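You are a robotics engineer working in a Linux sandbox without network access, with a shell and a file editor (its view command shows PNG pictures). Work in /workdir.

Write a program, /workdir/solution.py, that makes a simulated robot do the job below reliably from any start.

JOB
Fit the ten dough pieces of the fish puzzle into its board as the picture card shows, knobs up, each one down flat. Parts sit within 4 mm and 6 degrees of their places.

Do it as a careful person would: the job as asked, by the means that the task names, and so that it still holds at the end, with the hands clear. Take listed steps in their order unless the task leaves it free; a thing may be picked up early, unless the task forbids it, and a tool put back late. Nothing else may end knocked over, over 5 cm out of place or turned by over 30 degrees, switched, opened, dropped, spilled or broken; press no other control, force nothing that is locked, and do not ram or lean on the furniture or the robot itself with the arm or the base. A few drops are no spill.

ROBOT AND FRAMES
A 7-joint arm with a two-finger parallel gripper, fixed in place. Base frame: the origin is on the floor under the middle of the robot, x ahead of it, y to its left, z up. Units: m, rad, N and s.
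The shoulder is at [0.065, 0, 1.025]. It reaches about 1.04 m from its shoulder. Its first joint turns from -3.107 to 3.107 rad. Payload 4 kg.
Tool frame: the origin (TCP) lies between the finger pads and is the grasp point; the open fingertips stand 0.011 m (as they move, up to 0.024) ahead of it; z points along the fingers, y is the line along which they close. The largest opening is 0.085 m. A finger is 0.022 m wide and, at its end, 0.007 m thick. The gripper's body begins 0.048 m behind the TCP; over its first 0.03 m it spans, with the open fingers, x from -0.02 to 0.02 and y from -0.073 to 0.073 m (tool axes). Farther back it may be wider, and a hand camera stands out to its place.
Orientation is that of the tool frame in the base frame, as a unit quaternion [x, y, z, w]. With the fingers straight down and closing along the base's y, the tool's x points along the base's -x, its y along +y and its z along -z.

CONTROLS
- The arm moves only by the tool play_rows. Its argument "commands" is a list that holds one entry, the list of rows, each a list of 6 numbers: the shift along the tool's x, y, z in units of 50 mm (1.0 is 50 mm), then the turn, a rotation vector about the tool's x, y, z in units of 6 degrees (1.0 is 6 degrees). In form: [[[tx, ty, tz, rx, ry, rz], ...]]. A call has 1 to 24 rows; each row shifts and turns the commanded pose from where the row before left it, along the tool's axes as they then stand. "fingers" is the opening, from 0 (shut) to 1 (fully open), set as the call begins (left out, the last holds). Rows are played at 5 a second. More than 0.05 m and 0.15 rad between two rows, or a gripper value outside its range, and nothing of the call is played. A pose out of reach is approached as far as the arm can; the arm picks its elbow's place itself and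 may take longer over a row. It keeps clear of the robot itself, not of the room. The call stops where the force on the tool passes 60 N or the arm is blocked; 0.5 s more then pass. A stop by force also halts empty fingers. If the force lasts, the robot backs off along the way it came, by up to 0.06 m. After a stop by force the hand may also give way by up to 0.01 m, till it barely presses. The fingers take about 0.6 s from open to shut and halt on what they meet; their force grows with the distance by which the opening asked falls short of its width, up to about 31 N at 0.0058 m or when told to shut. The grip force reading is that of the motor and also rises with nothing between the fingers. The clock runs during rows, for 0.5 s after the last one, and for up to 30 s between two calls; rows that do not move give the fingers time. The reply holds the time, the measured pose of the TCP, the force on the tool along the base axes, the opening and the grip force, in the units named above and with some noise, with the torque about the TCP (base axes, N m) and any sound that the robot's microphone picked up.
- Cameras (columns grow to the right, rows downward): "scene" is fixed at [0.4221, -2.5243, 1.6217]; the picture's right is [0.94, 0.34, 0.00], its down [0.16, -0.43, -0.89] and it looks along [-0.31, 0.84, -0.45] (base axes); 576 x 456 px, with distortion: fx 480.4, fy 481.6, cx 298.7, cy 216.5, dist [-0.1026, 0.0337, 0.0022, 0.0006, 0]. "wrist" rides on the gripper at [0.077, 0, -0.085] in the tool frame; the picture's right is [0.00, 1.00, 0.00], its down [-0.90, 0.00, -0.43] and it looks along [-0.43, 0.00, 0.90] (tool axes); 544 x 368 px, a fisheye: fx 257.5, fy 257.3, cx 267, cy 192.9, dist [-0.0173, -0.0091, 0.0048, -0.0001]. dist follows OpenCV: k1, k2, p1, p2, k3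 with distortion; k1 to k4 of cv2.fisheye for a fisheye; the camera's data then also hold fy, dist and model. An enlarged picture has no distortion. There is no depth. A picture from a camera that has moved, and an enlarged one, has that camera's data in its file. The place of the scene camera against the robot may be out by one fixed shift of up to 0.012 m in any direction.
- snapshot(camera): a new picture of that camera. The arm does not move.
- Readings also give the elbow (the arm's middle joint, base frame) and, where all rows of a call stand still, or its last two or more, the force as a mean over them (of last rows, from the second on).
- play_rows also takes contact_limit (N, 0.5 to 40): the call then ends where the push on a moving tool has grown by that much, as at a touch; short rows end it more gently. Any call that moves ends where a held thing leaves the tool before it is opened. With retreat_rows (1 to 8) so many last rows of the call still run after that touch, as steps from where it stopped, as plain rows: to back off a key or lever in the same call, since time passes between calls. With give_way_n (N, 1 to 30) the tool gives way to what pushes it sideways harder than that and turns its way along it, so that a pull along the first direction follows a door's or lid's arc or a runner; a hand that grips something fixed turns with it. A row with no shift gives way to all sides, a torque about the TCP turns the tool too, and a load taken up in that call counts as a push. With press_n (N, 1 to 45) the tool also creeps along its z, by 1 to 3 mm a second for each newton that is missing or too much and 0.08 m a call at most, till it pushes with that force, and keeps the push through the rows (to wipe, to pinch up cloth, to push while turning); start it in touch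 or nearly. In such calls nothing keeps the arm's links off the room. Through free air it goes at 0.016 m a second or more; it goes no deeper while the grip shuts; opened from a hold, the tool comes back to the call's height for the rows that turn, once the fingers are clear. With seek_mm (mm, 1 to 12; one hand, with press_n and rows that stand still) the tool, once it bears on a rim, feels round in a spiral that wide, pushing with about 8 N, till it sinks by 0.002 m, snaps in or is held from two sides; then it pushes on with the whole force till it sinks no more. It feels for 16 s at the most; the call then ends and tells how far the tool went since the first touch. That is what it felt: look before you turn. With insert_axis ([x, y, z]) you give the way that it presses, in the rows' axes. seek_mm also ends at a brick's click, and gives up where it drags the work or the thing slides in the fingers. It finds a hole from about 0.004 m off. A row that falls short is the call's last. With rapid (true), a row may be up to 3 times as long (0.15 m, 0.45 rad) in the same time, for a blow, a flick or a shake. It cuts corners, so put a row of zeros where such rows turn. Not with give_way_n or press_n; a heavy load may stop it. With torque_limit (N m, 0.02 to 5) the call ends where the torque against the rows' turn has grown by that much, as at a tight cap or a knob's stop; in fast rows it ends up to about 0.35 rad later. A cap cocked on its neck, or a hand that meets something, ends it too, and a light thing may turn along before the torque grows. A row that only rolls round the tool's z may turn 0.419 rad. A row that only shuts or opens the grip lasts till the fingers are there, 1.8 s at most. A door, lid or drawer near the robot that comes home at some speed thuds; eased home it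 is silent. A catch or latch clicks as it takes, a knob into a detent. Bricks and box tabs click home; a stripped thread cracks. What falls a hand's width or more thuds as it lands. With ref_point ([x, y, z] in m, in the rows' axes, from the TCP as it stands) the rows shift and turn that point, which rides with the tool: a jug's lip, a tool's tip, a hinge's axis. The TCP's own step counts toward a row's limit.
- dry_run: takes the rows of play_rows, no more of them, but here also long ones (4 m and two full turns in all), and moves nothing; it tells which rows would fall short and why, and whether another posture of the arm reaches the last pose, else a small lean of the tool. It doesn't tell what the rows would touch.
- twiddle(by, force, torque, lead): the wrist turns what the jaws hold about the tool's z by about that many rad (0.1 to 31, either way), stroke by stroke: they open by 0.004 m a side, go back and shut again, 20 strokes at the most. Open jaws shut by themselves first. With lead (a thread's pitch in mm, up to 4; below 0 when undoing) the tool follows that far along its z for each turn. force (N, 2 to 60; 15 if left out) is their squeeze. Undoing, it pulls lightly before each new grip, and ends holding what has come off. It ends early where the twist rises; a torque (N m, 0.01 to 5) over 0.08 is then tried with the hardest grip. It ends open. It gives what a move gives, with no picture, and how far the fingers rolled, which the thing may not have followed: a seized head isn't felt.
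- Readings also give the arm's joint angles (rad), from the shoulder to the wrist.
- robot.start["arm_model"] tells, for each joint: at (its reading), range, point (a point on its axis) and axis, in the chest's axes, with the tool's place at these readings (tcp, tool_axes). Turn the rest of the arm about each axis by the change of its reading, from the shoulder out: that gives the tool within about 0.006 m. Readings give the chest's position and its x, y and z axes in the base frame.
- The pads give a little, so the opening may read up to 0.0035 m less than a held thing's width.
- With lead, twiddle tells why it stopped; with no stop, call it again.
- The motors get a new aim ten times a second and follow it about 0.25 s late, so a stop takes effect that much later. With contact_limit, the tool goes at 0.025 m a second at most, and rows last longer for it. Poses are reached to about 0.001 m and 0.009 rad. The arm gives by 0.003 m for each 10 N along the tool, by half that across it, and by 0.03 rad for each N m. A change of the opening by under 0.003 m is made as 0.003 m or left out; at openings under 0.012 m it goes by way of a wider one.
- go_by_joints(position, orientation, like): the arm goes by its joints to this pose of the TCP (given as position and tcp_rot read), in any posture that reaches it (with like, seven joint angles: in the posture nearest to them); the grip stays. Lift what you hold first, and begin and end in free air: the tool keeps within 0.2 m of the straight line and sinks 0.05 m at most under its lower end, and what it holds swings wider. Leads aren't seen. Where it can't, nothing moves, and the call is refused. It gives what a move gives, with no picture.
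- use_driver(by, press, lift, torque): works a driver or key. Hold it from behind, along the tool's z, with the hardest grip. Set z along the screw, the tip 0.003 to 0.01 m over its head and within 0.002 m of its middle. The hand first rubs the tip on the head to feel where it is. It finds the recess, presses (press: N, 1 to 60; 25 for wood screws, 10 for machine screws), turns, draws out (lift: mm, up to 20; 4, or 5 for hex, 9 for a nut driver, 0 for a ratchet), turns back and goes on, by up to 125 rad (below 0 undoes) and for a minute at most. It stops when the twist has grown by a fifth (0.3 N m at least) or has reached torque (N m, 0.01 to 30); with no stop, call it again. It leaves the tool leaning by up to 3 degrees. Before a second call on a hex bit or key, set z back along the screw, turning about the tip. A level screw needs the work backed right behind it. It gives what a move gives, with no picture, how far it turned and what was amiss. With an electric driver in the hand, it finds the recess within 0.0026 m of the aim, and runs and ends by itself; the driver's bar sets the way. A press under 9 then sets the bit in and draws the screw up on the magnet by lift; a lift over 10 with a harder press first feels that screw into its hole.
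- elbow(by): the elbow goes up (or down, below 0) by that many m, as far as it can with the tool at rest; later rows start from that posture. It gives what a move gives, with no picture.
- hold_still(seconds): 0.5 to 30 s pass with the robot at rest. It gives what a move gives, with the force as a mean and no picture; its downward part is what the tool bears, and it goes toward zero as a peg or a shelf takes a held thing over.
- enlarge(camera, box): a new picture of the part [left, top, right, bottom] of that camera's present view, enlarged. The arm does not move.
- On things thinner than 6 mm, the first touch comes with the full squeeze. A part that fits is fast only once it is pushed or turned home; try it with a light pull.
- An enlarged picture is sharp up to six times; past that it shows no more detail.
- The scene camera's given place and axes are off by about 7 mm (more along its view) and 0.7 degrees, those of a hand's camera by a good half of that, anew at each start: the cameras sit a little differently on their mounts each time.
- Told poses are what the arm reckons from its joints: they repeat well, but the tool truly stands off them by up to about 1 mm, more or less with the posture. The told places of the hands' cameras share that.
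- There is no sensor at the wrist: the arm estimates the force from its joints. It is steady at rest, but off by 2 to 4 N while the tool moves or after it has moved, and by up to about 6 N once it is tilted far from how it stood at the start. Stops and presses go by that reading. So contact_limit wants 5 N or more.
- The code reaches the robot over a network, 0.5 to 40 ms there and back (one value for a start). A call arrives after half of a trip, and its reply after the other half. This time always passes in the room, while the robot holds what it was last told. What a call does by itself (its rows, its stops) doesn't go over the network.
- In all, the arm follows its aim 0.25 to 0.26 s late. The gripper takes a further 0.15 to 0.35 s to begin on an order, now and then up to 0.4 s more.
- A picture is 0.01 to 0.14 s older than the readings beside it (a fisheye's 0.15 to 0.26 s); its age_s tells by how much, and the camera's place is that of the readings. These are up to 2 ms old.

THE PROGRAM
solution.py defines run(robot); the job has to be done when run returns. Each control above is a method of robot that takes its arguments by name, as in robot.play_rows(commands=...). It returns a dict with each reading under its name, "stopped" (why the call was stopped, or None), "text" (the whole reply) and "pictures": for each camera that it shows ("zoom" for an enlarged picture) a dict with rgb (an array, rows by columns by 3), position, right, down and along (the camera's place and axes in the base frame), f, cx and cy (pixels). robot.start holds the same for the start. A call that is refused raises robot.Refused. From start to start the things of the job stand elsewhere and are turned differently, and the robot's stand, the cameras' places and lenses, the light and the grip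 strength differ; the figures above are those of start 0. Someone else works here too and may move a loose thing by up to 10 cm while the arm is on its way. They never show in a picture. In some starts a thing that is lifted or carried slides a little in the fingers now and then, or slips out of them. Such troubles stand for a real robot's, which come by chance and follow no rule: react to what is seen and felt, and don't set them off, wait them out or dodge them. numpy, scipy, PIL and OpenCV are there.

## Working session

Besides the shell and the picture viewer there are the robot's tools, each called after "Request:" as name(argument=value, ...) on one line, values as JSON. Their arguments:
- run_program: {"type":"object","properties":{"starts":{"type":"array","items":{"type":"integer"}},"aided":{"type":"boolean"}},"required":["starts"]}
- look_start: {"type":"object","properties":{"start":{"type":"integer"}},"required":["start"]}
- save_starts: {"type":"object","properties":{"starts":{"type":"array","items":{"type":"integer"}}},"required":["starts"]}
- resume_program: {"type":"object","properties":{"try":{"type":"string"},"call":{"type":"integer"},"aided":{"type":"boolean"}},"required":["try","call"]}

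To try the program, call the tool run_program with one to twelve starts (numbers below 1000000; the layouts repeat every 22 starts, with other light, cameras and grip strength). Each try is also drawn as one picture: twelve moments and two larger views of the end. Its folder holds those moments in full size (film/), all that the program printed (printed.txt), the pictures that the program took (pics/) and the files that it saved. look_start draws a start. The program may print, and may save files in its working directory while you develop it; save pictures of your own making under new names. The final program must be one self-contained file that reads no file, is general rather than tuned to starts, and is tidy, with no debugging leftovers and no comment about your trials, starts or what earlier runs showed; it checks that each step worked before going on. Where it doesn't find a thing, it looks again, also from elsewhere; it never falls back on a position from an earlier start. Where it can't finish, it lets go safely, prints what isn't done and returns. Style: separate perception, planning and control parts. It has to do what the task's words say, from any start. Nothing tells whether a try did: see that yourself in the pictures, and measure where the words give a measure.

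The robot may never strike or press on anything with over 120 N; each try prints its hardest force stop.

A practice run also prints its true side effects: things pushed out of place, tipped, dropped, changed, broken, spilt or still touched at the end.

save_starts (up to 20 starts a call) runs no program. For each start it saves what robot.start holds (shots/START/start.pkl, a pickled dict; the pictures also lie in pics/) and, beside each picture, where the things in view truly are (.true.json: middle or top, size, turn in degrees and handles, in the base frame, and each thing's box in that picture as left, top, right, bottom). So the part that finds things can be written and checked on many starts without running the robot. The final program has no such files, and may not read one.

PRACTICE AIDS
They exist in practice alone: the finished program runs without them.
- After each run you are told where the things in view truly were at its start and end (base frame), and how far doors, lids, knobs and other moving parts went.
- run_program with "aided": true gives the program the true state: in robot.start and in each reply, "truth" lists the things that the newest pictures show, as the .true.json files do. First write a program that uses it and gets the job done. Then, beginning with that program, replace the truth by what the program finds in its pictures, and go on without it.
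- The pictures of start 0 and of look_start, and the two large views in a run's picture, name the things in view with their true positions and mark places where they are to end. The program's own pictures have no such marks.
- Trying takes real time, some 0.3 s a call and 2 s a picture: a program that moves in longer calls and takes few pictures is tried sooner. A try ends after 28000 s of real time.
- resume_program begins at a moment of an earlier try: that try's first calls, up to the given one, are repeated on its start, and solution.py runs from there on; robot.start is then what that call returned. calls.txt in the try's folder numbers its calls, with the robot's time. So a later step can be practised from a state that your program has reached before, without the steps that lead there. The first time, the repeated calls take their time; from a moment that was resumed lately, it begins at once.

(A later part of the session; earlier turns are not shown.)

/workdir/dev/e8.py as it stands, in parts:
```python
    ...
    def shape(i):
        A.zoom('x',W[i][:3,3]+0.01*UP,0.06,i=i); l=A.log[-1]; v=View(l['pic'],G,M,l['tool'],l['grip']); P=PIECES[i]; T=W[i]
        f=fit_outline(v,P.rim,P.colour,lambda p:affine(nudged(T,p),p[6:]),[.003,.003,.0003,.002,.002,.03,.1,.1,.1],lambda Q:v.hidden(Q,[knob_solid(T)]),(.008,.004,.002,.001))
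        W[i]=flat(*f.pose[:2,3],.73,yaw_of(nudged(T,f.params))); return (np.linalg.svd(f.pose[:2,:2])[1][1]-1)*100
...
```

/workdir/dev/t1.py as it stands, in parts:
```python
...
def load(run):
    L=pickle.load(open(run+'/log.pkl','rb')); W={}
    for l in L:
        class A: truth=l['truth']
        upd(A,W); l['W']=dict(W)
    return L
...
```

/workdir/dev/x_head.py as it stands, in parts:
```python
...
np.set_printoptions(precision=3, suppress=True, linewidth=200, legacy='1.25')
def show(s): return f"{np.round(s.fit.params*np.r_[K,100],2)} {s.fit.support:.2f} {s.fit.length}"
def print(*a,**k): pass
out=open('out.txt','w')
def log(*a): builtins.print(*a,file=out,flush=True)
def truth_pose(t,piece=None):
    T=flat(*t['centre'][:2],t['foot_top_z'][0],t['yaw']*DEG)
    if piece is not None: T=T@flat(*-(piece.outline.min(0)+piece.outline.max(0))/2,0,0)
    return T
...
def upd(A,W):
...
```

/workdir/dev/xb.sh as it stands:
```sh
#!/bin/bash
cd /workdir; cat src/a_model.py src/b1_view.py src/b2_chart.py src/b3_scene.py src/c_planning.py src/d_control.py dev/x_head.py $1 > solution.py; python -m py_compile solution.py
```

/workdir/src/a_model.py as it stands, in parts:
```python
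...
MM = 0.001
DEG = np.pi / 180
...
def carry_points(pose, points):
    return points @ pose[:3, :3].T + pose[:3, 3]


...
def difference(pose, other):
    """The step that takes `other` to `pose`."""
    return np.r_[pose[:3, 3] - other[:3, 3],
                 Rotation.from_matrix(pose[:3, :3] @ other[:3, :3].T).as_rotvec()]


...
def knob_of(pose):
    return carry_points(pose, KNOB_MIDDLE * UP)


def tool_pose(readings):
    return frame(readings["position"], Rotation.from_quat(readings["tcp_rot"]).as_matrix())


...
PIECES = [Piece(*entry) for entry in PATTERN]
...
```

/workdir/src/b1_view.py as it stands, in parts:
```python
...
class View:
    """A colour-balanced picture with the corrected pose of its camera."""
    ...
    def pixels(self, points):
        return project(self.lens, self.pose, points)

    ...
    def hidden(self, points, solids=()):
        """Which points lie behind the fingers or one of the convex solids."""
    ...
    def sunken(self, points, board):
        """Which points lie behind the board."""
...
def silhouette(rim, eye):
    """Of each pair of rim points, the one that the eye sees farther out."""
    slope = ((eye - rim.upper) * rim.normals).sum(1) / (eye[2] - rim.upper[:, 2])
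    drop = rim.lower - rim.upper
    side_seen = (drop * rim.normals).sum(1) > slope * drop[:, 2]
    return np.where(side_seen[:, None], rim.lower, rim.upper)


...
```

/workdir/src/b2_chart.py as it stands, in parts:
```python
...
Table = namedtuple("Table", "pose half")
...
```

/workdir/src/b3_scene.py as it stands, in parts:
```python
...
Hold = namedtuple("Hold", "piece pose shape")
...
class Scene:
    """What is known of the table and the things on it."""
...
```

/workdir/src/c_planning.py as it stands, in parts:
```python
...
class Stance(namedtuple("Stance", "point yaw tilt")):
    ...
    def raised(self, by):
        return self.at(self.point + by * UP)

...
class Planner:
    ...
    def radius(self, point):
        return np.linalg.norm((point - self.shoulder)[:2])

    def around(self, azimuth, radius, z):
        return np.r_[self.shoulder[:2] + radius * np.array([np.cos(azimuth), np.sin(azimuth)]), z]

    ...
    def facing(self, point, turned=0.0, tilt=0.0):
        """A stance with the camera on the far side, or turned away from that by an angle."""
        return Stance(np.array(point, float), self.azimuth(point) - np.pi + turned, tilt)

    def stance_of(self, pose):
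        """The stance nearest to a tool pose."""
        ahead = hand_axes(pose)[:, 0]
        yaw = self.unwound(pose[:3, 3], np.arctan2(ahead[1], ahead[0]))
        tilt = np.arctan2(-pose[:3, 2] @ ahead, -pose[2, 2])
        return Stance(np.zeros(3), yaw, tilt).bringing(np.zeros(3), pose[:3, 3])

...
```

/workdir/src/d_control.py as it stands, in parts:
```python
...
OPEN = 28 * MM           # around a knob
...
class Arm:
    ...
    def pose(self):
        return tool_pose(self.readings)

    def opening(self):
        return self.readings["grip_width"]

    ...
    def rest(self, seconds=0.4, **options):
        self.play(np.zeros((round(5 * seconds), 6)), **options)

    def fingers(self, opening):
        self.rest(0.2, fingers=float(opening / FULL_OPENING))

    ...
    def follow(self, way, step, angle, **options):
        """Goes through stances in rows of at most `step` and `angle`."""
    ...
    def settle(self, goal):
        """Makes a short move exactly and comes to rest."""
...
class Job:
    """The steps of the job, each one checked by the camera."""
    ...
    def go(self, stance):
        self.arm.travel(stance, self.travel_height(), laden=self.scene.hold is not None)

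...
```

```bash
cd /workdir; cat runs/029_start0/out.txt | cut -c1-400; tail -4 runs/029_start0/calls.txt | cut -c1-200
```

```text
['stopped', 'text', 'every row is in reach', 'truth', 'pictures'] every row is in reach
12 15.4 s play_rows
13 16.7 s play_rows
14 18.0 s play_rows
15 18.0 s snapshot
```

```bash
cd /workdir; cat > dev/e17.py <<'EOF'
import time
def run(robot):
    J=Job(robot); A=J.arm; pl=J.planner; W={}; rng=np.random.default_rng(1); Z=[[0.]*6]
    def truth():
        class T: truth=robot.snapshot(camera='wrist')['truth']
        upd(T,W)
    def st(s,t0): return '%.1f/%.1f/%.1f%s'%(s['t']-t0,s['grip_width']*1e3,s['grip_force'],'S' if s['stopped'] else '')
    A.fingers(OPEN); J.go(pl.facing(pl.around(45*DEG,0.45,1.1),0,0.2)); truth()
    opts=[dict(by=-0.1,force=3,lead=-0.5),dict(by=-0.1,force=3),dict(by=-0.5,force=4,lead=-1),dict(by=-1.0,force=2,lead=-1),dict(by=-3.0,force=4,lead=-1),dict(by=0.1,force=4)]
    for i in range(10):
        if i not in W or not 0.36<pl.radius(W[i][:3,3])<0.78: continue
        if not opts: break
        J.go(pl.facing(knob_of(W[i]),0,0).raised(0.03)); truth(); a=pl.facing(knob_of(W[i]),0,0)
        A.settle(a); o=opts.pop(0); t0=A.readings['t']; b=W[i,'t']['size']
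        try: s=robot.twiddle(**o)
        except robot.Refused as e: log('refused',e); continue
        log(i,o,st(s,t0),s['text'][:300].replace('\n',' | '))
        for _ in range(3):
            t0=s['t']; s=robot.hold_still(seconds=1); log('    ',st(s,t0),np.round(difference(tool_pose(s),a.pose())*K,1))
        A.readings=robot.play_rows(commands=[Z],fingers=OPEN/0.085); A.stance=pl.stance_of(A.pose())
        A.follow([A.stance.raised(0.03)],0.015,0.1); A.rest(2); truth(); log('    size',b,W[i,'t']['size'])
EOF
dev/xb.sh dev/e17.py
```

```text
(no output)
```

Request:
run_program(starts=[0], aided=true)

```text
start 0: the program crashed; ended at 77 s after 51 calls; force stops 0; side effects: none; picture: runs/030_start0/film.png
truly, at the start (base frame, m): puzzle board middle [0.47, 0.436, 0.738], turned -43.0 degrees; puzzle piece middle [0.701, 0.204, 0.747], turned -49.0 degrees; puzzle piece middle [0.408, 0.248, 0.747], turned -160.0 degrees; puzzle piece middle [0.459, 0.137, 0.747], turned 34.0 degrees; puzzle piece middle [0.308, 0.74, 0.747], turned 21.0 degrees; puzzle piece middle [0.532, 0.074, 0.747], turned -75.0 degrees; puzzle piece middle [0.222, 0.676, 0.747], turned 166.0 degrees; puzzle piece middle [0.56, 0.203, 0.747], turned 51.0 degrees; puzzle piece middle [0.212, 0.435, 0.747], turned 80.0 degrees; puzzle piece middle [0.629, 0.29, 0.747], turned -131.0 degrees; puzzle piece middle [0.089, 0.548, 0.747], turned 162.0 degrees
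truly, at the end (base frame, m): puzzle board middle [0.47, 0.436, 0.738], turned -43.0 degrees; puzzle piece middle [0.701, 0.204, 0.747], turned -42.0 degrees; puzzle piece middle [0.408, 0.248, 0.747], turned -153.0 degrees; puzzle piece middle [0.528, 0.153, 0.747], turned 65.0 degrees; puzzle piece middle [0.308, 0.74, 0.747], turned 21.0 degrees; puzzle piece middle [0.532, 0.074, 0.747], turned -75.0 degrees; puzzle piece middle [0.222, 0.676, 0.747], turned 166.0 degrees; puzzle piece middle [0.56, 0.203, 0.747], turned 51.0 degrees; puzzle piece middle [0.212, 0.435, 0.747], turned 80.0 degrees; puzzle piece middle [0.629, 0.29, 0.747], turned -131.0 degrees; puzzle piece middle [0.089, 0.548, 0.747], turned 162.0 degrees; picture card middle [0.612, 0.7, 0.858], turned -44.0 degrees
truly, parts that move: top drawer slides from 0 (shut) to 475 (open) mm: 0 at the start, 0 to 0 on the way, 0 at the end; mini oven door turns from 0 (shut) to 88 (open) degrees: -0 at the start, -0 to -0 on the way, -0 at the end; second drawer slides from 0 (shut) to 475 (open) mm: 0 at the start, 0 to 0 on the way, 0 at the end
Traceback (most recent call last):
  File "solution.py", line 1652, in run
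    J.go(pl.facing(knob_of(W[i]),0,0).raised(0.03)); truth(); a=pl.facing(knob_of(W[i]),0,0)
    ~~~~^^^^^^^^^^^^^^^^^^^^^^^^^^^^^^^^^^^^^^^^^^^
  File "solution.py", line 1308, in go
    self.arm.travel(stance, self.travel_height(), laden=self.scene.hold is not None)
    ~~~~~~~~~~~~~~~^^^^^^^^^^^^^^^^^^^^^^^^^^^^^^^^^^^^^^^^^^^^^^^^^^^^^^^^^^^^^^^^^
  File "solution.py", line 1279, in travel
    self.follow(way, *((20 * MM, 4.5 * DEG) if laden else (35 * MM, 7 * DEG)))
    ~~~~~~~~~~~^^^^^^^^^^^^^^^^^^^^^^^^^^^^^^^^^^^^^^^^^^^^^^^^^^^^^^^^^^^^^^^
  File "solution.py", line 1255, in follow
    raise Setback("the arm fell short of its aim")
<run_path>.Setback: the arm fell short of its aim
```

```bash
cd /workdir; cat runs/030_start0/out.txt | cut -c1-420
```

```text
0 {'by': -0.1, 'force': 3, 'lead': -0.5} 5.1/12.9/0.1 t: 19.4 | position: [0.7039, 0.2004, 0.7726] | tcp_rot: [0.98, 0.201, 0.0, 0.002] | force: [-2.0, -0.9, 0.2] | mean force: [-2.16, -0.68, 0.19] | torque: [0.14, -0.16, -0.12] | grip_width: 0.0129 | grip_force: 0.1 | joint angles: [0.456, 1.162, 0.463, 0.824, -0.445, 1.23, 0.302] | elbow: [0.4101, 0.165, 1.189] | chest 
     1.5/12.9/0.0 [ 0.1  0.2  0.2 -0.2 -0.   5.8]
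     1.5/12.9/0.0 [ 0.1  0.2  0.1 -0.2 -0.   5.8]
     1.6/12.9/0.0 [ 0.1  0.2  0.1 -0.2 -0.   5.8]
    size [0.062, 0.093, 0.034] [0.062, 0.093, 0.034]
1 {'by': -0.1, 'force': 3} 5.1/12.9/0.1 t: 40.9 | position: [0.4073, 0.2479, 0.7724] | tcp_rot: [0.935, 0.354, 0.001, 0.0] | force: [-1.9, 0.5, -0.7] | mean force: [-1.95, 0.65, -0.75] | torque: [0.08, -0.36, 0.0] | grip_width: 0.0129 | grip_force: 0.1 | joint angles: [0.813, 0.689, 0.284, 1.93, -0.34, 0.565, 0.422] | elbow: [0.2489, 0.1921, 1.3478] | chest 
     1.5/12.9/0.0 [-0.1 -0.2 -0.1  0.  -0.1  5.6]
     1.5/12.9/0.0 [-0.1 -0.2 -0.1  0.  -0.1  5.6]
     1.5/12.9/0.1 [-0.1 -0.2 -0.1  0.  -0.1  5.6]
    size [0.056, 0.058, 0.034] [0.056, 0.058, 0.034]
2 {'by': -0.5, 'force': 4, 'lead': -1} 5.4/12.9/0.1 t: 62.0 | position: [0.5275, 0.1543, 0.7725] | tcp_rot: [0.917, 0.398, 0.002, 0.001] | force: [-1.6, 1.2, -0.2] | mean force: [-1.8, 1.14, 0.05] | torque: [-0.15, -0.2, -0.12] | grip_width: 0.0129 | grip_force: 0.1 | joint angles: [0.354, 0.771, 0.058, 1.689, -0.059, 0.679, 0.552] | elbow: [0.337, 0.097, 1.3261] | ches
     1.5/12.9/0.0 [ 0.2  0.3  0.  -0.1 -0.2 28.5]
     1.5/12.9/0.1 [ 0.2  0.3  0.  -0.1 -0.2 28.5]
     1.5/12.9/0.0 [ 0.2  0.3  0.  -0.1 -0.2 28.5]
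    size [0.056, 0.064, 0.034] [0.056, 0.064, 0.034]
```

```bash
cd /workdir; cat > dev/e17.py <<'EOF'
import time
def run(robot):
    J=Job(robot); A=J.arm; pl=J.planner; W={}; rng=np.random.default_rng(1); Z=[[0.]*6]
    def truth():
        class T: truth=robot.snapshot(camera='wrist')['truth']
        upd(T,W)
    def st(s,t0): return '%.1f/%.1f/%.1f%s'%(s['t']-t0,s['grip_width']*1e3,s['grip_force'],'S' if s['stopped'] else '')
    A.fingers(OPEN); J.go(pl.facing(pl.around(45*DEG,0.45,1.1),0,0.2)); truth()
    opts=[dict(by=-0.1,force=3,lead=-0.5),dict(by=-0.1,force=6),dict(by=0.1,force=4),dict(by=-0.1,force=10),dict(by=-3.0,force=4,lead=-1),dict(by=-0.1,force=15),dict(by=-0.1,force=8,lead=-1)]
    for i in range(10):
        if i not in W or not 0.40<pl.radius(W[i][:3,3])<0.72: continue
        if not opts: break
        J.go(pl.facing(knob_of(W[i]),0,0).raised(0.03)); truth(); a=pl.facing(knob_of(W[i]),0,0)
        A.settle(a); o=opts.pop(0); t0=A.readings['t']; b=W[i,'t']['size']
        try: s=robot.twiddle(**o)
        except robot.Refused as e: log('refused',e); continue
        log(i,o,st(s,t0),s['text'].split('chest axes')[-1][60:400].replace('\n',' | '))
        for _ in range(2):
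            t0=s['t']; s=robot.hold_still(seconds=1); log('    ',st(s,t0),np.round(difference(tool_pose(s),a.pose())*K,1))
        s=robot.play_rows(commands=[[[0,0,-0.1,0,0,0]]]); truth(); log('    lifted',st(s,t0),W[i][2,3]); s=robot.play_rows(commands=[[[0,0,0.1,0,0,0]]])
        A.readings=robot.play_rows(commands=[Z],fingers=OPEN/0.085); A.stance=pl.stance_of(A.pose())
        A.follow([A.stance.raised(0.03)],0.015,0.1); A.rest(2); truth(); log('    size',b,W[i,'t']['size'])
        A.follow([a.raised(0.03)],0.015,0.1)
EOF
dev/xb.sh dev/e17.py
```

```text
(no output)
```

Request:
run_program(starts=[0], aided=true)

```text
start 0: the program ran to its end; ended at 173 s after 131 calls; force stops 0; side effects: none; picture: runs/031_start0/film.png
truly, at the start (base frame, m): puzzle board middle [0.47, 0.436, 0.738], turned -43.0 degrees; puzzle piece middle [0.701, 0.204, 0.747], turned -49.0 degrees; puzzle piece middle [0.408, 0.248, 0.747], turned -160.0 degrees; puzzle piece middle [0.459, 0.137, 0.747], turned 34.0 degrees; puzzle piece middle [0.308, 0.74, 0.747], turned 21.0 degrees; puzzle piece middle [0.532, 0.074, 0.747], turned -75.0 degrees; puzzle piece middle [0.222, 0.676, 0.747], turned 166.0 degrees; puzzle piece middle [0.56, 0.203, 0.747], turned 51.0 degrees; puzzle piece middle [0.212, 0.435, 0.747], turned 80.0 degrees; puzzle piece middle [0.629, 0.29, 0.747], turned -131.0 degrees; puzzle piece middle [0.089, 0.548, 0.747], turned 162.0 degrees
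truly, at the end (base frame, m): puzzle board middle [0.47, 0.436, 0.738], turned -43.0 degrees; puzzle piece middle [0.408, 0.248, 0.747], turned -153.0 degrees; puzzle piece middle [0.459, 0.137, 0.747], turned 28.0 degrees; puzzle piece middle [0.308, 0.74, 0.747], turned 21.0 degrees; puzzle piece middle [0.532, 0.073, 0.747], turned -70.0 degrees; puzzle piece middle [0.223, 0.677, 0.747], turned -36.0 degrees; puzzle piece middle [0.561, 0.2, 0.747], turned 58.0 degrees; puzzle piece middle [0.211, 0.436, 0.747], turned 84.0 degrees; puzzle piece middle [0.629, 0.29, 0.747], turned -131.0 degrees; puzzle piece middle [0.089, 0.548, 0.747], turned 162.0 degrees
truly, parts that move: top drawer slides from 0 (shut) to 475 (open) mm: 0 at the start, 0 to 0 on the way, 0 at the end; mini oven door turns from 0 (shut) to 88 (open) degrees: -0 at the start, -0 to -0 on the way, -0 at the end; second drawer slides from 0 (shut) to 475 (open) mm: 0 at the start, 0 to 0 on the way, 0 at the end
```

```bash
cd /workdir; cat runs/031_start0/out.txt | cut -c1-420
```

```text
0 {'by': -0.1, 'force': 3, 'lead': -0.5} 5.1/12.9/0.1 s rolled: -0.105 | strokes: 1
     1.5/12.9/0.0 [-0.   0.1  0.   0.  -0.2  5.5]
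     1.5/12.9/0.0 [-0.   0.1  0.   0.  -0.2  5.5]
    lifted 2.2/12.9/0.0 0.73
    size [0.062, 0.093, 0.034] [0.062, 0.093, 0.034]
1 {'by': -0.1, 'force': 6} 4.8/12.9/0.1 s rolled: -0.105 | strokes: 1
     1.5/12.9/0.1 [-0.3  0.2 -0.2  0.   0.   5.5]
     1.5/12.9/0.1 [-0.3  0.2 -0.2  0.   0.   5.5]
    lifted 2.2/12.9/0.1 0.729
    size [0.056, 0.058, 0.034] [0.056, 0.058, 0.034]
2 {'by': 0.1, 'force': 4} 4.8/12.9/0.1 s rolled: 0.105 | strokes: 1
     1.5/12.9/0.1 [ 0.2 -0.  -0.1 -0.   0.1 -5.5]
     1.5/12.9/0.0 [ 0.2 -0.  -0.1 -0.   0.1 -5.6]
    lifted 2.2/12.9/0.1 0.73
    size [0.056, 0.064, 0.034] [0.056, 0.064, 0.034]
4 {'by': -0.1, 'force': 10} 4.8/12.9/0.0 s rolled: -0.105 | strokes: 1
     1.5/12.9/0.1 [-0.2 -0.2  0.2 -0.2 -0.   5.9]
     1.5/12.9/0.0 [-0.2 -0.2  0.2 -0.2 -0.   5.9]
    lifted 2.2/12.9/0.1 0.729
    size [0.056, 0.064, 0.034] [0.056, 0.064, 0.034]
5 {'by': -3.0, 'force': 4, 'lead': -1} 9.1/5.3/28.1S s rolled: -2.793 | strokes: 2 | stopped: it has come off its thread and is still held
     1.5/5.3/28.1 [ -0.7  -0.5   5.2  -0.1  -0.5 159.8]
     1.5/5.3/28.4 [ -0.7  -0.5   5.2  -0.1  -0.5 159.8]
    lifted 2.2/5.3/28.0 0.74
    size [0.047, 0.09, 0.034] [0.047, 0.09, 0.034]
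6 {'by': -0.1, 'force': 15} 4.8/12.9/0.1 s rolled: -0.105 | strokes: 1
     1.5/12.9/0.1 [-0.1 -0.  -0.4  0.   0.   5.6]
     1.5/12.9/0.0 [-0.1 -0.  -0.5  0.   0.   5.6]
    lifted 2.2/12.9/0.0 0.73
    size [0.05, 0.055, 0.034] [0.05, 0.055, 0.034]
7 {'by': -0.1, 'force': 8, 'lead': -1} 4.8/12.9/0.2 s rolled: -0.105 | strokes: 1
     1.5/12.9/0.0 [ 0.   0.3  0.1  0.1 -0.2  5.5]
     1.5/12.9/0.1 [ 0.   0.3  0.1  0.1 -0.2  5.5]
    lifted 2.2/12.9/0.0 0.73
    size [0.044, 0.06, 0.034] [0.044, 0.06, 0.034]
```

```bash
cd /workdir; cat > dev/e18.py <<'EOF'
import time
def run(robot):
    J=Job(robot); A=J.arm; pl=J.planner; W={}; rng=np.random.default_rng(int(abs(robot.start['position'][0])*1e5)); Z=[[0.]*6]
    def truth():
        class T: truth=robot.snapshot(camera='wrist')['truth']
        upd(T,W)
    def call(n,**kw):
        t0=A.readings['t']; s=A.readings=robot.play_rows(commands=[Z*n or [[0,0,0.002,0,0,0]]],**kw)
        return '%.1f/%.1f/%.1f%s'%(s['t']-t0,s['grip_width']*1e3,s['grip_force'],'S' if s['stopped'] else '')
    A.fingers(OPEN); J.go(pl.facing(pl.around(45*DEG,0.45,1.1),0,0.2)); truth()
    for i in range(10):
        if i not in W or not 0.36<pl.radius(W[i][:3,3])<0.78: continue
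        J.go(pl.facing(knob_of(W[i]),0,16*DEG).raised(0.03)); truth(); a=pl.facing(knob_of(W[i]),0,16*DEG)
        for k in range(6):
            f=rng.uniform(10.4,11.4)*MM if k<4 else rng.uniform(11.6,12.2)*MM; A.settle(a)
            o=[call(1,fingers=f/0.085)]; time.sleep(4)
            o+=[call(1),call(20)]
            log('%.2f'%(f*1e3),i,k,*o); A.fingers(OPEN); A.stance=pl.stance_of(A.pose()); A.follow([a.raised(0.03)],0.015,0.1)
            if 'S' in ''.join(o): break
EOF
dev/xb.sh dev/e18.py
```

```text
(no output)
```

Request:
run_program(starts=[0], aided=true)

```text
start 0: the program ran to its end; ended at 378 s after 203 calls; force stops 0; side effects: none; picture: runs/032_start0/film.png
truly, at the start (base frame, m): puzzle board middle [0.47, 0.436, 0.738], turned -43.0 degrees; puzzle piece middle [0.701, 0.204, 0.747], turned -49.0 degrees; puzzle piece middle [0.408, 0.248, 0.747], turned -160.0 degrees; puzzle piece middle [0.459, 0.137, 0.747], turned 34.0 degrees; puzzle piece middle [0.308, 0.74, 0.747], turned 21.0 degrees; puzzle piece middle [0.532, 0.074, 0.747], turned -75.0 degrees; puzzle piece middle [0.222, 0.676, 0.747], turned 166.0 degrees; puzzle piece middle [0.56, 0.203, 0.747], turned 51.0 degrees; puzzle piece middle [0.212, 0.435, 0.747], turned 80.0 degrees; puzzle piece middle [0.629, 0.29, 0.747], turned -131.0 degrees; puzzle piece middle [0.089, 0.548, 0.747], turned 162.0 degrees
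truly, at the end (base frame, m): puzzle board middle [0.47, 0.436, 0.738], turned -43.0 degrees; puzzle piece middle [0.407, 0.248, 0.747], turned -159.0 degrees; puzzle piece middle [0.459, 0.136, 0.747], turned 35.0 degrees; puzzle piece middle [0.308, 0.74, 0.747], turned 20.0 degrees; puzzle piece middle [0.532, 0.073, 0.747], turned -77.0 degrees; puzzle piece middle [0.222, 0.675, 0.747], turned 166.0 degrees; puzzle piece middle [0.561, 0.201, 0.747], turned 51.0 degrees; puzzle piece middle [0.211, 0.436, 0.747], turned 79.0 degrees; puzzle piece middle [0.629, 0.289, 0.747], turned -132.0 degrees; puzzle piece middle [0.089, 0.548, 0.747], turned 162.0 degrees
truly, parts that move: top drawer slides from 0 (shut) to 475 (open) mm: 0 at the start, 0 to 0 on the way, 0 at the end; mini oven door turns from 0 (shut) to 88 (open) degrees: -0 at the start, -0 to -0 on the way, -0 at the end; second drawer slides from 0 (shut) to 475 (open) mm: 0 at the start, 0 to 0 on the way, 0 at the end
```

```bash
cd /workdir; cat runs/032_start0/out.txt | cut -c1-120
```

```text
10.57 0 0 1.1/12.3/11.2 4.5/10.9/0.9S 4.5/10.5/1.6
11.00 1 0 1.1/12.3/6.6 4.7/11.9/3.2 4.5/11.9/2.4
10.76 1 1 1.1/12.3/4.0 4.7/11.5/3.3 4.5/11.5/2.8
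10.57 1 2 0.9/12.3/7.6 4.5/11.5/1.7S 4.5/11.5/1.0
10.90 2 0 1.1/12.3/9.3 4.5/11.5/1.3S 4.5/11.5/1.5
10.93 3 0 1.1/12.9/6.4 4.7/11.9/3.6 4.5/11.9/4.2
11.03 3 1 1.3/12.9/6.1 4.7/11.9/3.8 4.5/11.9/3.7
10.71 3 2 1.1/12.9/8.3 4.7/11.5/2.7 4.5/11.5/3.1
10.65 3 3 1.1/12.3/8.9 4.5/11.5/2.8S 4.5/11.5/3.5
10.52 4 0 1.1/12.3/7.3 4.7/11.5/5.3 4.5/11.5/5.2
11.34 4 1 1.1/12.3/6.7 4.5/11.5/0.0S 4.5/11.5/0.0
10.62 5 0 1.3/11.9/5.1 4.7/11.5/4.3 4.5/11.5/4.8
11.17 5 1 1.8/11.9/2.6 4.7/11.9/2.8 4.5/11.9/2.6
10.90 5 2 1.1/12.3/4.1 4.7/11.9/3.0 4.5/11.9/2.5
10.58 5 3 1.1/11.9/5.7 4.7/11.5/4.3 4.5/11.5/4.3
12.01 5 4 1.3/10.1/22.0 4.5/12.3/0.6S 4.5/12.3/0.3
11.31 6 0 1.1/12.3/6.8 4.5/11.5/0.3S 4.5/11.5/0.3
10.67 7 0 1.7/11.5/6.2 4.5/11.2/0.0S 4.5/11.2/0.2
11.34 8 0 1.1/12.9/7.4 4.5/11.5/0.0S 4.5/11.5/0.0
11.11 9 0 0.9/12.9/4.7 4.7/11.9/3.0 4.5/11.9/3.2
10.66 9 1 2.0/11.2/1.0S 4.7/11.5/2.4 4.5/11.5/2.7
```

```bash
cd /workdir; cat > dev/e19.py <<'EOF'
import time
def run(robot):
    J=Job(robot); A=J.arm; pl=J.planner; W={}; rng=np.random.default_rng(int(abs(robot.start['position'][0])*1e5)); Z=[[0.]*6]
    def truth():
        class T: truth=robot.snapshot(camera='wrist')['truth']
        upd(T,W)
    def call(n,**kw):
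        t0=A.readings['t']; s=A.readings=robot.play_rows(commands=[Z*n or [[0,0,0.002,0,0,0]]],**kw)
        return '%.1f/%.1f/%.1f%s'%(s['t']-t0,s['grip_width']*1e3,s['grip_force'],'S' if s['stopped'] else '')
    A.fingers(OPEN); J.go(pl.facing(pl.around(45*DEG,0.45,1.1),0,0.2)); truth()
    for s1 in (14.6,15.5,17,20,28):
        o=[]
        for f in (10.6,10.8,11.0,11.2,11.4,11.6,11.8):
            A.fingers(rng.uniform(0.03,0.04)); A.fingers(s1*MM); w=A.opening(); A.fingers(f*MM); o.append('%.1f:%.1f>%.1f'%(f,w*1e3,A.opening()*1e3))
        log('air',s1,*o)
    A.fingers(OPEN)
    for i in range(10):
        if i not in W or not 0.36<pl.radius(W[i][:3,3])<0.78: continue
        J.go(pl.facing(knob_of(W[i]),0,16*DEG).raised(0.03)); truth(); a=pl.facing(knob_of(W[i]),0,16*DEG)
        for k in range(6):
            f=rng.uniform(10.9,11.5)*MM; A.settle(a)
            o=[call(1,fingers=15.2*MM/0.085),call(1,fingers=f/0.085),call(20)]
            log('%.2f'%(f*1e3),i,k,*o); A.fingers(OPEN); A.stance=pl.stance_of(A.pose()); A.follow([a.raised(0.03)],0.015,0.1)
            if 'S' in ''.join(o): break
EOF
dev/xb.sh dev/e19.py
```

```text
(no output)
```

Request:
run_program(starts=[0], aided=true)

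```text
start 0: the program ran to its end; ended at 582 s after 421 calls; force stops 0; side effects: none; picture: runs/033_start0/film.png
truly, at the start (base frame, m): puzzle board middle [0.47, 0.436, 0.738], turned -43.0 degrees; puzzle piece middle [0.701, 0.204, 0.747], turned -49.0 degrees; puzzle piece middle [0.408, 0.248, 0.747], turned -160.0 degrees; puzzle piece middle [0.459, 0.137, 0.747], turned 34.0 degrees; puzzle piece middle [0.308, 0.74, 0.747], turned 21.0 degrees; puzzle piece middle [0.532, 0.074, 0.747], turned -75.0 degrees; puzzle piece middle [0.222, 0.676, 0.747], turned 166.0 degrees; puzzle piece middle [0.56, 0.203, 0.747], turned 51.0 degrees; puzzle piece middle [0.212, 0.435, 0.747], turned 80.0 degrees; puzzle piece middle [0.629, 0.29, 0.747], turned -131.0 degrees; puzzle piece middle [0.089, 0.548, 0.747], turned 162.0 degrees
truly, at the end (base frame, m): puzzle board middle [0.47, 0.436, 0.738], turned -43.0 degrees; puzzle piece middle [0.408, 0.248, 0.747], turned -160.0 degrees; puzzle piece middle [0.459, 0.136, 0.747], turned 35.0 degrees; puzzle piece middle [0.308, 0.74, 0.747], turned 21.0 degrees; puzzle piece middle [0.532, 0.073, 0.747], turned -76.0 degrees; puzzle piece middle [0.222, 0.676, 0.747], turned 166.0 degrees; puzzle piece middle [0.561, 0.201, 0.747], turned 54.0 degrees; puzzle piece middle [0.211, 0.436, 0.747], turned 78.0 degrees; puzzle piece middle [0.629, 0.289, 0.747], turned -132.0 degrees; puzzle piece middle [0.089, 0.548, 0.747], turned 162.0 degrees
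truly, parts that move: top drawer slides from 0 (shut) to 475 (open) mm: 0 at the start, 0 to 0 on the way, 0 at the end; mini oven door turns from 0 (shut) to 88 (open) degrees: -0 at the start, -0 to -0 on the way, -0 at the end; second drawer slides from 0 (shut) to 475 (open) mm: 0 at the start, 0 to 0 on the way, 0 at the end
```

```bash
cd /workdir; cat runs/033_start0/out.txt | cut -c1-140
```

```text
air 14.6 10.6:14.7>10.9 10.8:14.7>10.9 11.0:14.7>10.9 11.2:14.7>11.5 11.4:14.7>11.5 11.6:14.7>11.5 11.8:14.7>11.5
air 15.5 10.6:15.7>10.9 10.8:15.7>10.9 11.0:15.7>10.9 11.2:15.7>10.9 11.4:15.7>11.5 11.6:15.7>11.5 11.8:15.7>11.5
air 17 10.6:16.8>10.9 10.8:16.8>10.9 11.0:16.8>10.9 11.2:16.8>10.9 11.4:16.8>11.5 11.6:16.8>11.5 11.8:16.8>11.5
air 20 10.6:19.6>10.9 10.8:19.6>10.9 11.0:19.9>10.9 11.2:19.9>10.9 11.4:19.9>11.9 11.6:19.9>11.9 11.8:19.9>11.9
air 28 10.6:28.0>10.9 10.8:28.0>10.9 11.0:28.0>10.9 11.2:28.0>10.9 11.4:28.0>10.9 11.6:28.0>11.9 11.8:28.0>11.9
11.28 0 0 0.9/14.7/0.1 1.2/12.9/6.2 4.5/11.9/3.3
11.26 0 1 1.1/15.7/0.0 0.9/12.9/7.3 4.5/11.5/4.0
11.30 0 2 1.1/15.7/0.0 1.3/12.3/6.3 4.5/11.9/3.6
10.99 0 3 1.1/14.7/0.0 1.2/12.3/6.6 4.5/11.9/4.3
11.14 0 4 0.9/15.7/0.1 2.0/12.9/3.7S 1.9/11.2/1.2S
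11.24 1 0 1.1/15.0/0.1 0.9/12.9/5.7 4.5/11.9/4.4
11.14 1 1 1.1/15.7/0.1 1.3/12.3/4.6 4.5/11.9/4.3
11.14 1 2 1.1/15.7/0.0 1.3/12.3/5.0 4.5/11.9/2.8
11.12 1 3 1.1/15.7/0.1 1.8/21.3/0.0S 4.5/11.9/3.2
10.95 2 0 1.3/15.7/0.1 1.1/12.3/6.7 1.9/19.6/2.6S
10.94 3 0 1.1/14.7/0.1 1.2/12.3/4.9 4.5/11.9/3.7
11.24 3 1 1.1/15.0/0.0 1.3/12.3/5.7 4.5/11.9/3.4
11.50 3 2 1.1/15.7/0.1 1.3/12.9/4.8 4.5/11.9/3.5
11.23 3 3 1.1/15.7/0.1 1.3/12.3/4.3 4.5/11.9/3.3
11.16 3 4 1.1/15.7/0.2 1.3/12.3/5.7 4.5/11.9/3.4
11.37 3 5 1.1/15.7/0.0 0.9/12.9/6.1 4.5/11.9/3.2
11.17 4 0 1.1/15.7/0.1 2.2/12.9/4.3S 4.5/11.9/1.9
11.02 5 0 1.2/14.7/0.2 1.1/11.9/4.9 1.0/20.6/0.0S
11.07 6 0 1.0/14.7/0.0 1.2/11.9/5.9 4.5/11.5/4.2
10.95 6 1 0.9/15.0/0.1 0.9/12.3/9.4 4.5/11.9/3.5
11.16 6 2 1.1/14.7/0.0 1.2/12.3/5.8 4.5/11.5/3.8
11.40 6 3 1.1/15.0/0.0 1.1/12.9/6.4 4.5/11.9/3.4
11.17 6 4 1.1/15.7/0.0 1.2/12.3/5.2 4.5/11.9/4.0
10.96 6 5 1.1/15.7/0.1 1.1/12.3/6.8 4.5/11.2/5.4
11.31 7 0 1.1/15.7/0.0 1.1/12.3/5.1 4.5/11.9/4.1
11.10 7 1 1.1/15.7/0.0 0.9/12.3/6.7 4.5/11.5/4.3
11.19 7 2 1.0/15.0/0.0 1.0/12.3/5.8 4.5/11.9/3.4
11.34 7 3 1.1/15.7/0.1 0.9/12.9/5.8 4.5/11.9/3.6
11.33 7 4 1.1/15.7/0.0 1.1/12.3/5.5 4.5/11.9/4.1
11.01 7 5 1.1/15.7/0.1 1.1/12.3/6.3 4.5/11.5/4.2
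11.17 8 0 1.1/15.0/0.1 1.3/12.3/4.2 4.5/11.9/3.5
11.19 8 1 1.1/15.7/0.1 1.3/11.9/4.9 4.5/11.9/3.1
11.18 8 2 1.1/15.7/0.1 1.3/12.3/4.8 4.5/11.9/3.4
11.34 8 3 1.1/15.7/0.1 1.3/11.9/5.4 4.5/11.9/3.7
11.11 8 4 1.0/15.7/0.1 1.0/12.9/5.4 4.5/11.9/3.1
11.18 8 5 0.9/15.7/0.1 0.9/12.9/5.7 4.5/11.9/3.6
11.26 9 0 1.1/15.7/0.1 0.9/12.3/14.1 1.0/12.9/4.6S
```

```bash
cd /workdir; cat > dev/base.py <<'EOF'
import sys,time,glob,pickle; sys.path.insert(0,'/workdir')
import numpy as np
K=np.array([1e3,1e3,1e3,57.3,57.3,57.3])
for f in ('src/a_model.py','src/b1_view.py','src/b2_chart.py','src/b3_scene.py','src/c_planning.py'): exec(open('/workdir/'+f).read())
_h=open('/workdir/dev/x_head.py').read(); exec(_h[_h.index('def truth_pose'):])
np.set_printoptions(precision=2,suppress=True,linewidth=190,legacy='1.25')
def show(s): return f"{np.round(s.fit.params*np.r_[K,100],2)} {s.fit.support:.2f} {s.fit.length}"
def load(run):
    run=glob.glob('/workdir/runs/'+run)[0]
    L=pickle.load(open(run+'/log.pkl','rb')); W={}
    for l in L:
        class A: truth=l['truth']
        old=dict(W); upd(A,W); l['W']=dict(W); l['fresh']={k for k in W if W[k] is not old.get(k)}
    return L
def view_of(L,i):
    l=L[i]; p=dict(l['pic']); p['rgb']=cv2.imdecode(p['rgb'],1)
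    return View(p,l['gains'],l['mount'],l['tool'],l['grip'])
def scene_of(L,i):
    d=L[i]['scene']; s=Scene(); s.height=d['height']; s.table=d['table'] and Table(*d['table']); s.card=d['card']; s.board=d['board']
    s.hold=d['hold'] and Hold(PIECES[d['hold'][0]],*d['hold'][1:])
    for k in ('loose','seated','shapes','pinched'): setattr(s,k,{PIECES[j]:v for j,v in d[k].items()})
    return s
def image(v,k=1): return cv2.resize(np.uint8(np.clip(v.rgb*1.2,0,255)),None,fx=k,fy=k)
def save(name,ims,cols=3):
    h=max(i.shape[0] for i in ims); w=max(i.shape[1] for i in ims); rows=-(-len(ims)//cols); o=np.zeros((rows*h,min(cols,len(ims))*w,3),np.uint8)
    for n,i in enumerate(ims): o[n//cols*h:n//cols*h+i.shape[0],n%cols*w:n%cols*w+i.shape[1]]=i
    cv2.imwrite(name,o[...,::-1])
def draw(v,rim,pose,solids=(),board=None,im=None,k=1):
    if im is None: im=image(v,k)
    P=carry_points(pose,silhouette(rim,carry_points(np.linalg.inv(pose),v.eye))); h=v.hidden(P,solids)
    if board is not None: h|=v.sunken(P,board)
    for q,hh in zip(v.pixels(P),h):
        if abs(q).max()<5000: cv2.circle(im,tuple(np.int32((q*k+(k-1)/2)*16)),14,(255,0,255) if hh else (0,255,255),-1,cv2.LINE_AA,4)
    return im
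EOF
sed -n 484,501p runs/024_start0/out.txt | cut -c1-150; cat > /tmp/a.py <<'EOF'
exec(open('/workdir/dev/base.py').read())
L=load('024_start0')
import re
txt=open('/workdir/runs/024_start0/out.txt').read().split('\n')
i=int(txt[491].split()[1]); print(i,L[i]['tag'])
for j in (i-1,i,i+1,i+2): print(L[j]['tag'],L[j]['W'][7,'t'], np.round(difference(np.linalg.inv(L[j]['W']['board'])@L[j]['W'][7],PIECES[7].place)*K,1))
save('/tmp/a.png',[image(view_of(L,j)) for j in (i-1,i,i+2)])
EOF
python /tmp/a.py | cut -c1-420
```

```text
  pic 165 align call 614 t 711.6
   held [-0.04  0.06 -0.    0.    0.    0.06 -0.06] 0.82 59
   board [ 0.18  0.2   0.08 -0.    0.    0.03] 0.71 117
   align [ 0.14 -0.63 -0.69  0.14  0.17 -0.15] seat [0.01 0.17 0.31] slide 1.6 4.9
  pic 166 seat call 619 t 715.0
   held [-0.39  0.01 -0.    0.    0.    0.15 -0.99] 0.89 65
   half down 0.0004994920786904196 4.4 [-2.7, 0.1, 1.0]
   travel 1 [ 0.4 -0.5 -0.5 -0.1 -0.2  0.2] sag 0.004 [0.92, 0.668, 0.225, 1.7, -0.024, 0.613, -0.602]
  pic 167 inspect call 628 t 722.9
   board [-0.09  0.   -0.16 -0.02  0.05  0.01] 0.73 163
   confirm orange lower tail [ 0.96 -1.83  0.   -0.    0.   -0.13  0.35] 0.67 86
   travel 1 [-0.2  0.2  0.6  0.3  0.4 -0.3] sag 0.003 [0.913, 0.635, 0.223, 1.674, -0.03, 0.675, -0.599]
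  pic 168 examine call 632 t 725.2
   board [ 0.1   0.01 -0.13 -0.01  0.06 -0.05] 0.68 195
   travel 2 [-0.2  0.3 -0.1  0.1  0.   0. ] sag 0.048 [1.644, 0.913, 0.801, 1.847, 0.061, 0.401, -1.407]
  pic 169 examine call 636 t 728.7
   accept [('orange lower tail', -43, 0.71, 0.92), ('orange lower tail', -43, 0.67, 0.89), ('orange lower tail', -43, 0.69, 0.84)]
CARRY orange lower tail 5.7 16 True t 728.7
167 inspect
seat {'name': 'puzzle piece', 'centre': [0.521, 0.351, 0.759], 'size': [0.044, 0.06, 0.034], 'yaw': -42.0, 'tilt': 1, 'foot_top_z': [0.742, 0.777]} [-1.7  3.1  4.2  0.   0.   1. ]
inspect {'name': 'puzzle piece', 'centre': [0.521, 0.351, 0.755], 'size': [0.044, 0.06, 0.034], 'yaw': -42.0, 'tilt': 0, 'foot_top_z': [0.738, 0.772]} [-1.7  3.1  0.2  0.   0.   1. ]
examine {'name': 'puzzle piece', 'centre': [0.521, 0.351, 0.755], 'size': [0.044, 0.06, 0.034], 'yaw': -42.0, 'tilt': 0, 'foot_top_z': [0.738, 0.772]} [-1.7  3.1  0.2  0.   0.   1. ]
examine {'name': 'puzzle piece', 'centre': [0.521, 0.351, 0.755], 'size': [0.044, 0.06, 0.034], 'yaw': -42.0, 'tilt': 0, 'foot_top_z': [0.738, 0.772]} [-1.7  3.1  0.2  0.   0.   1. ]
```

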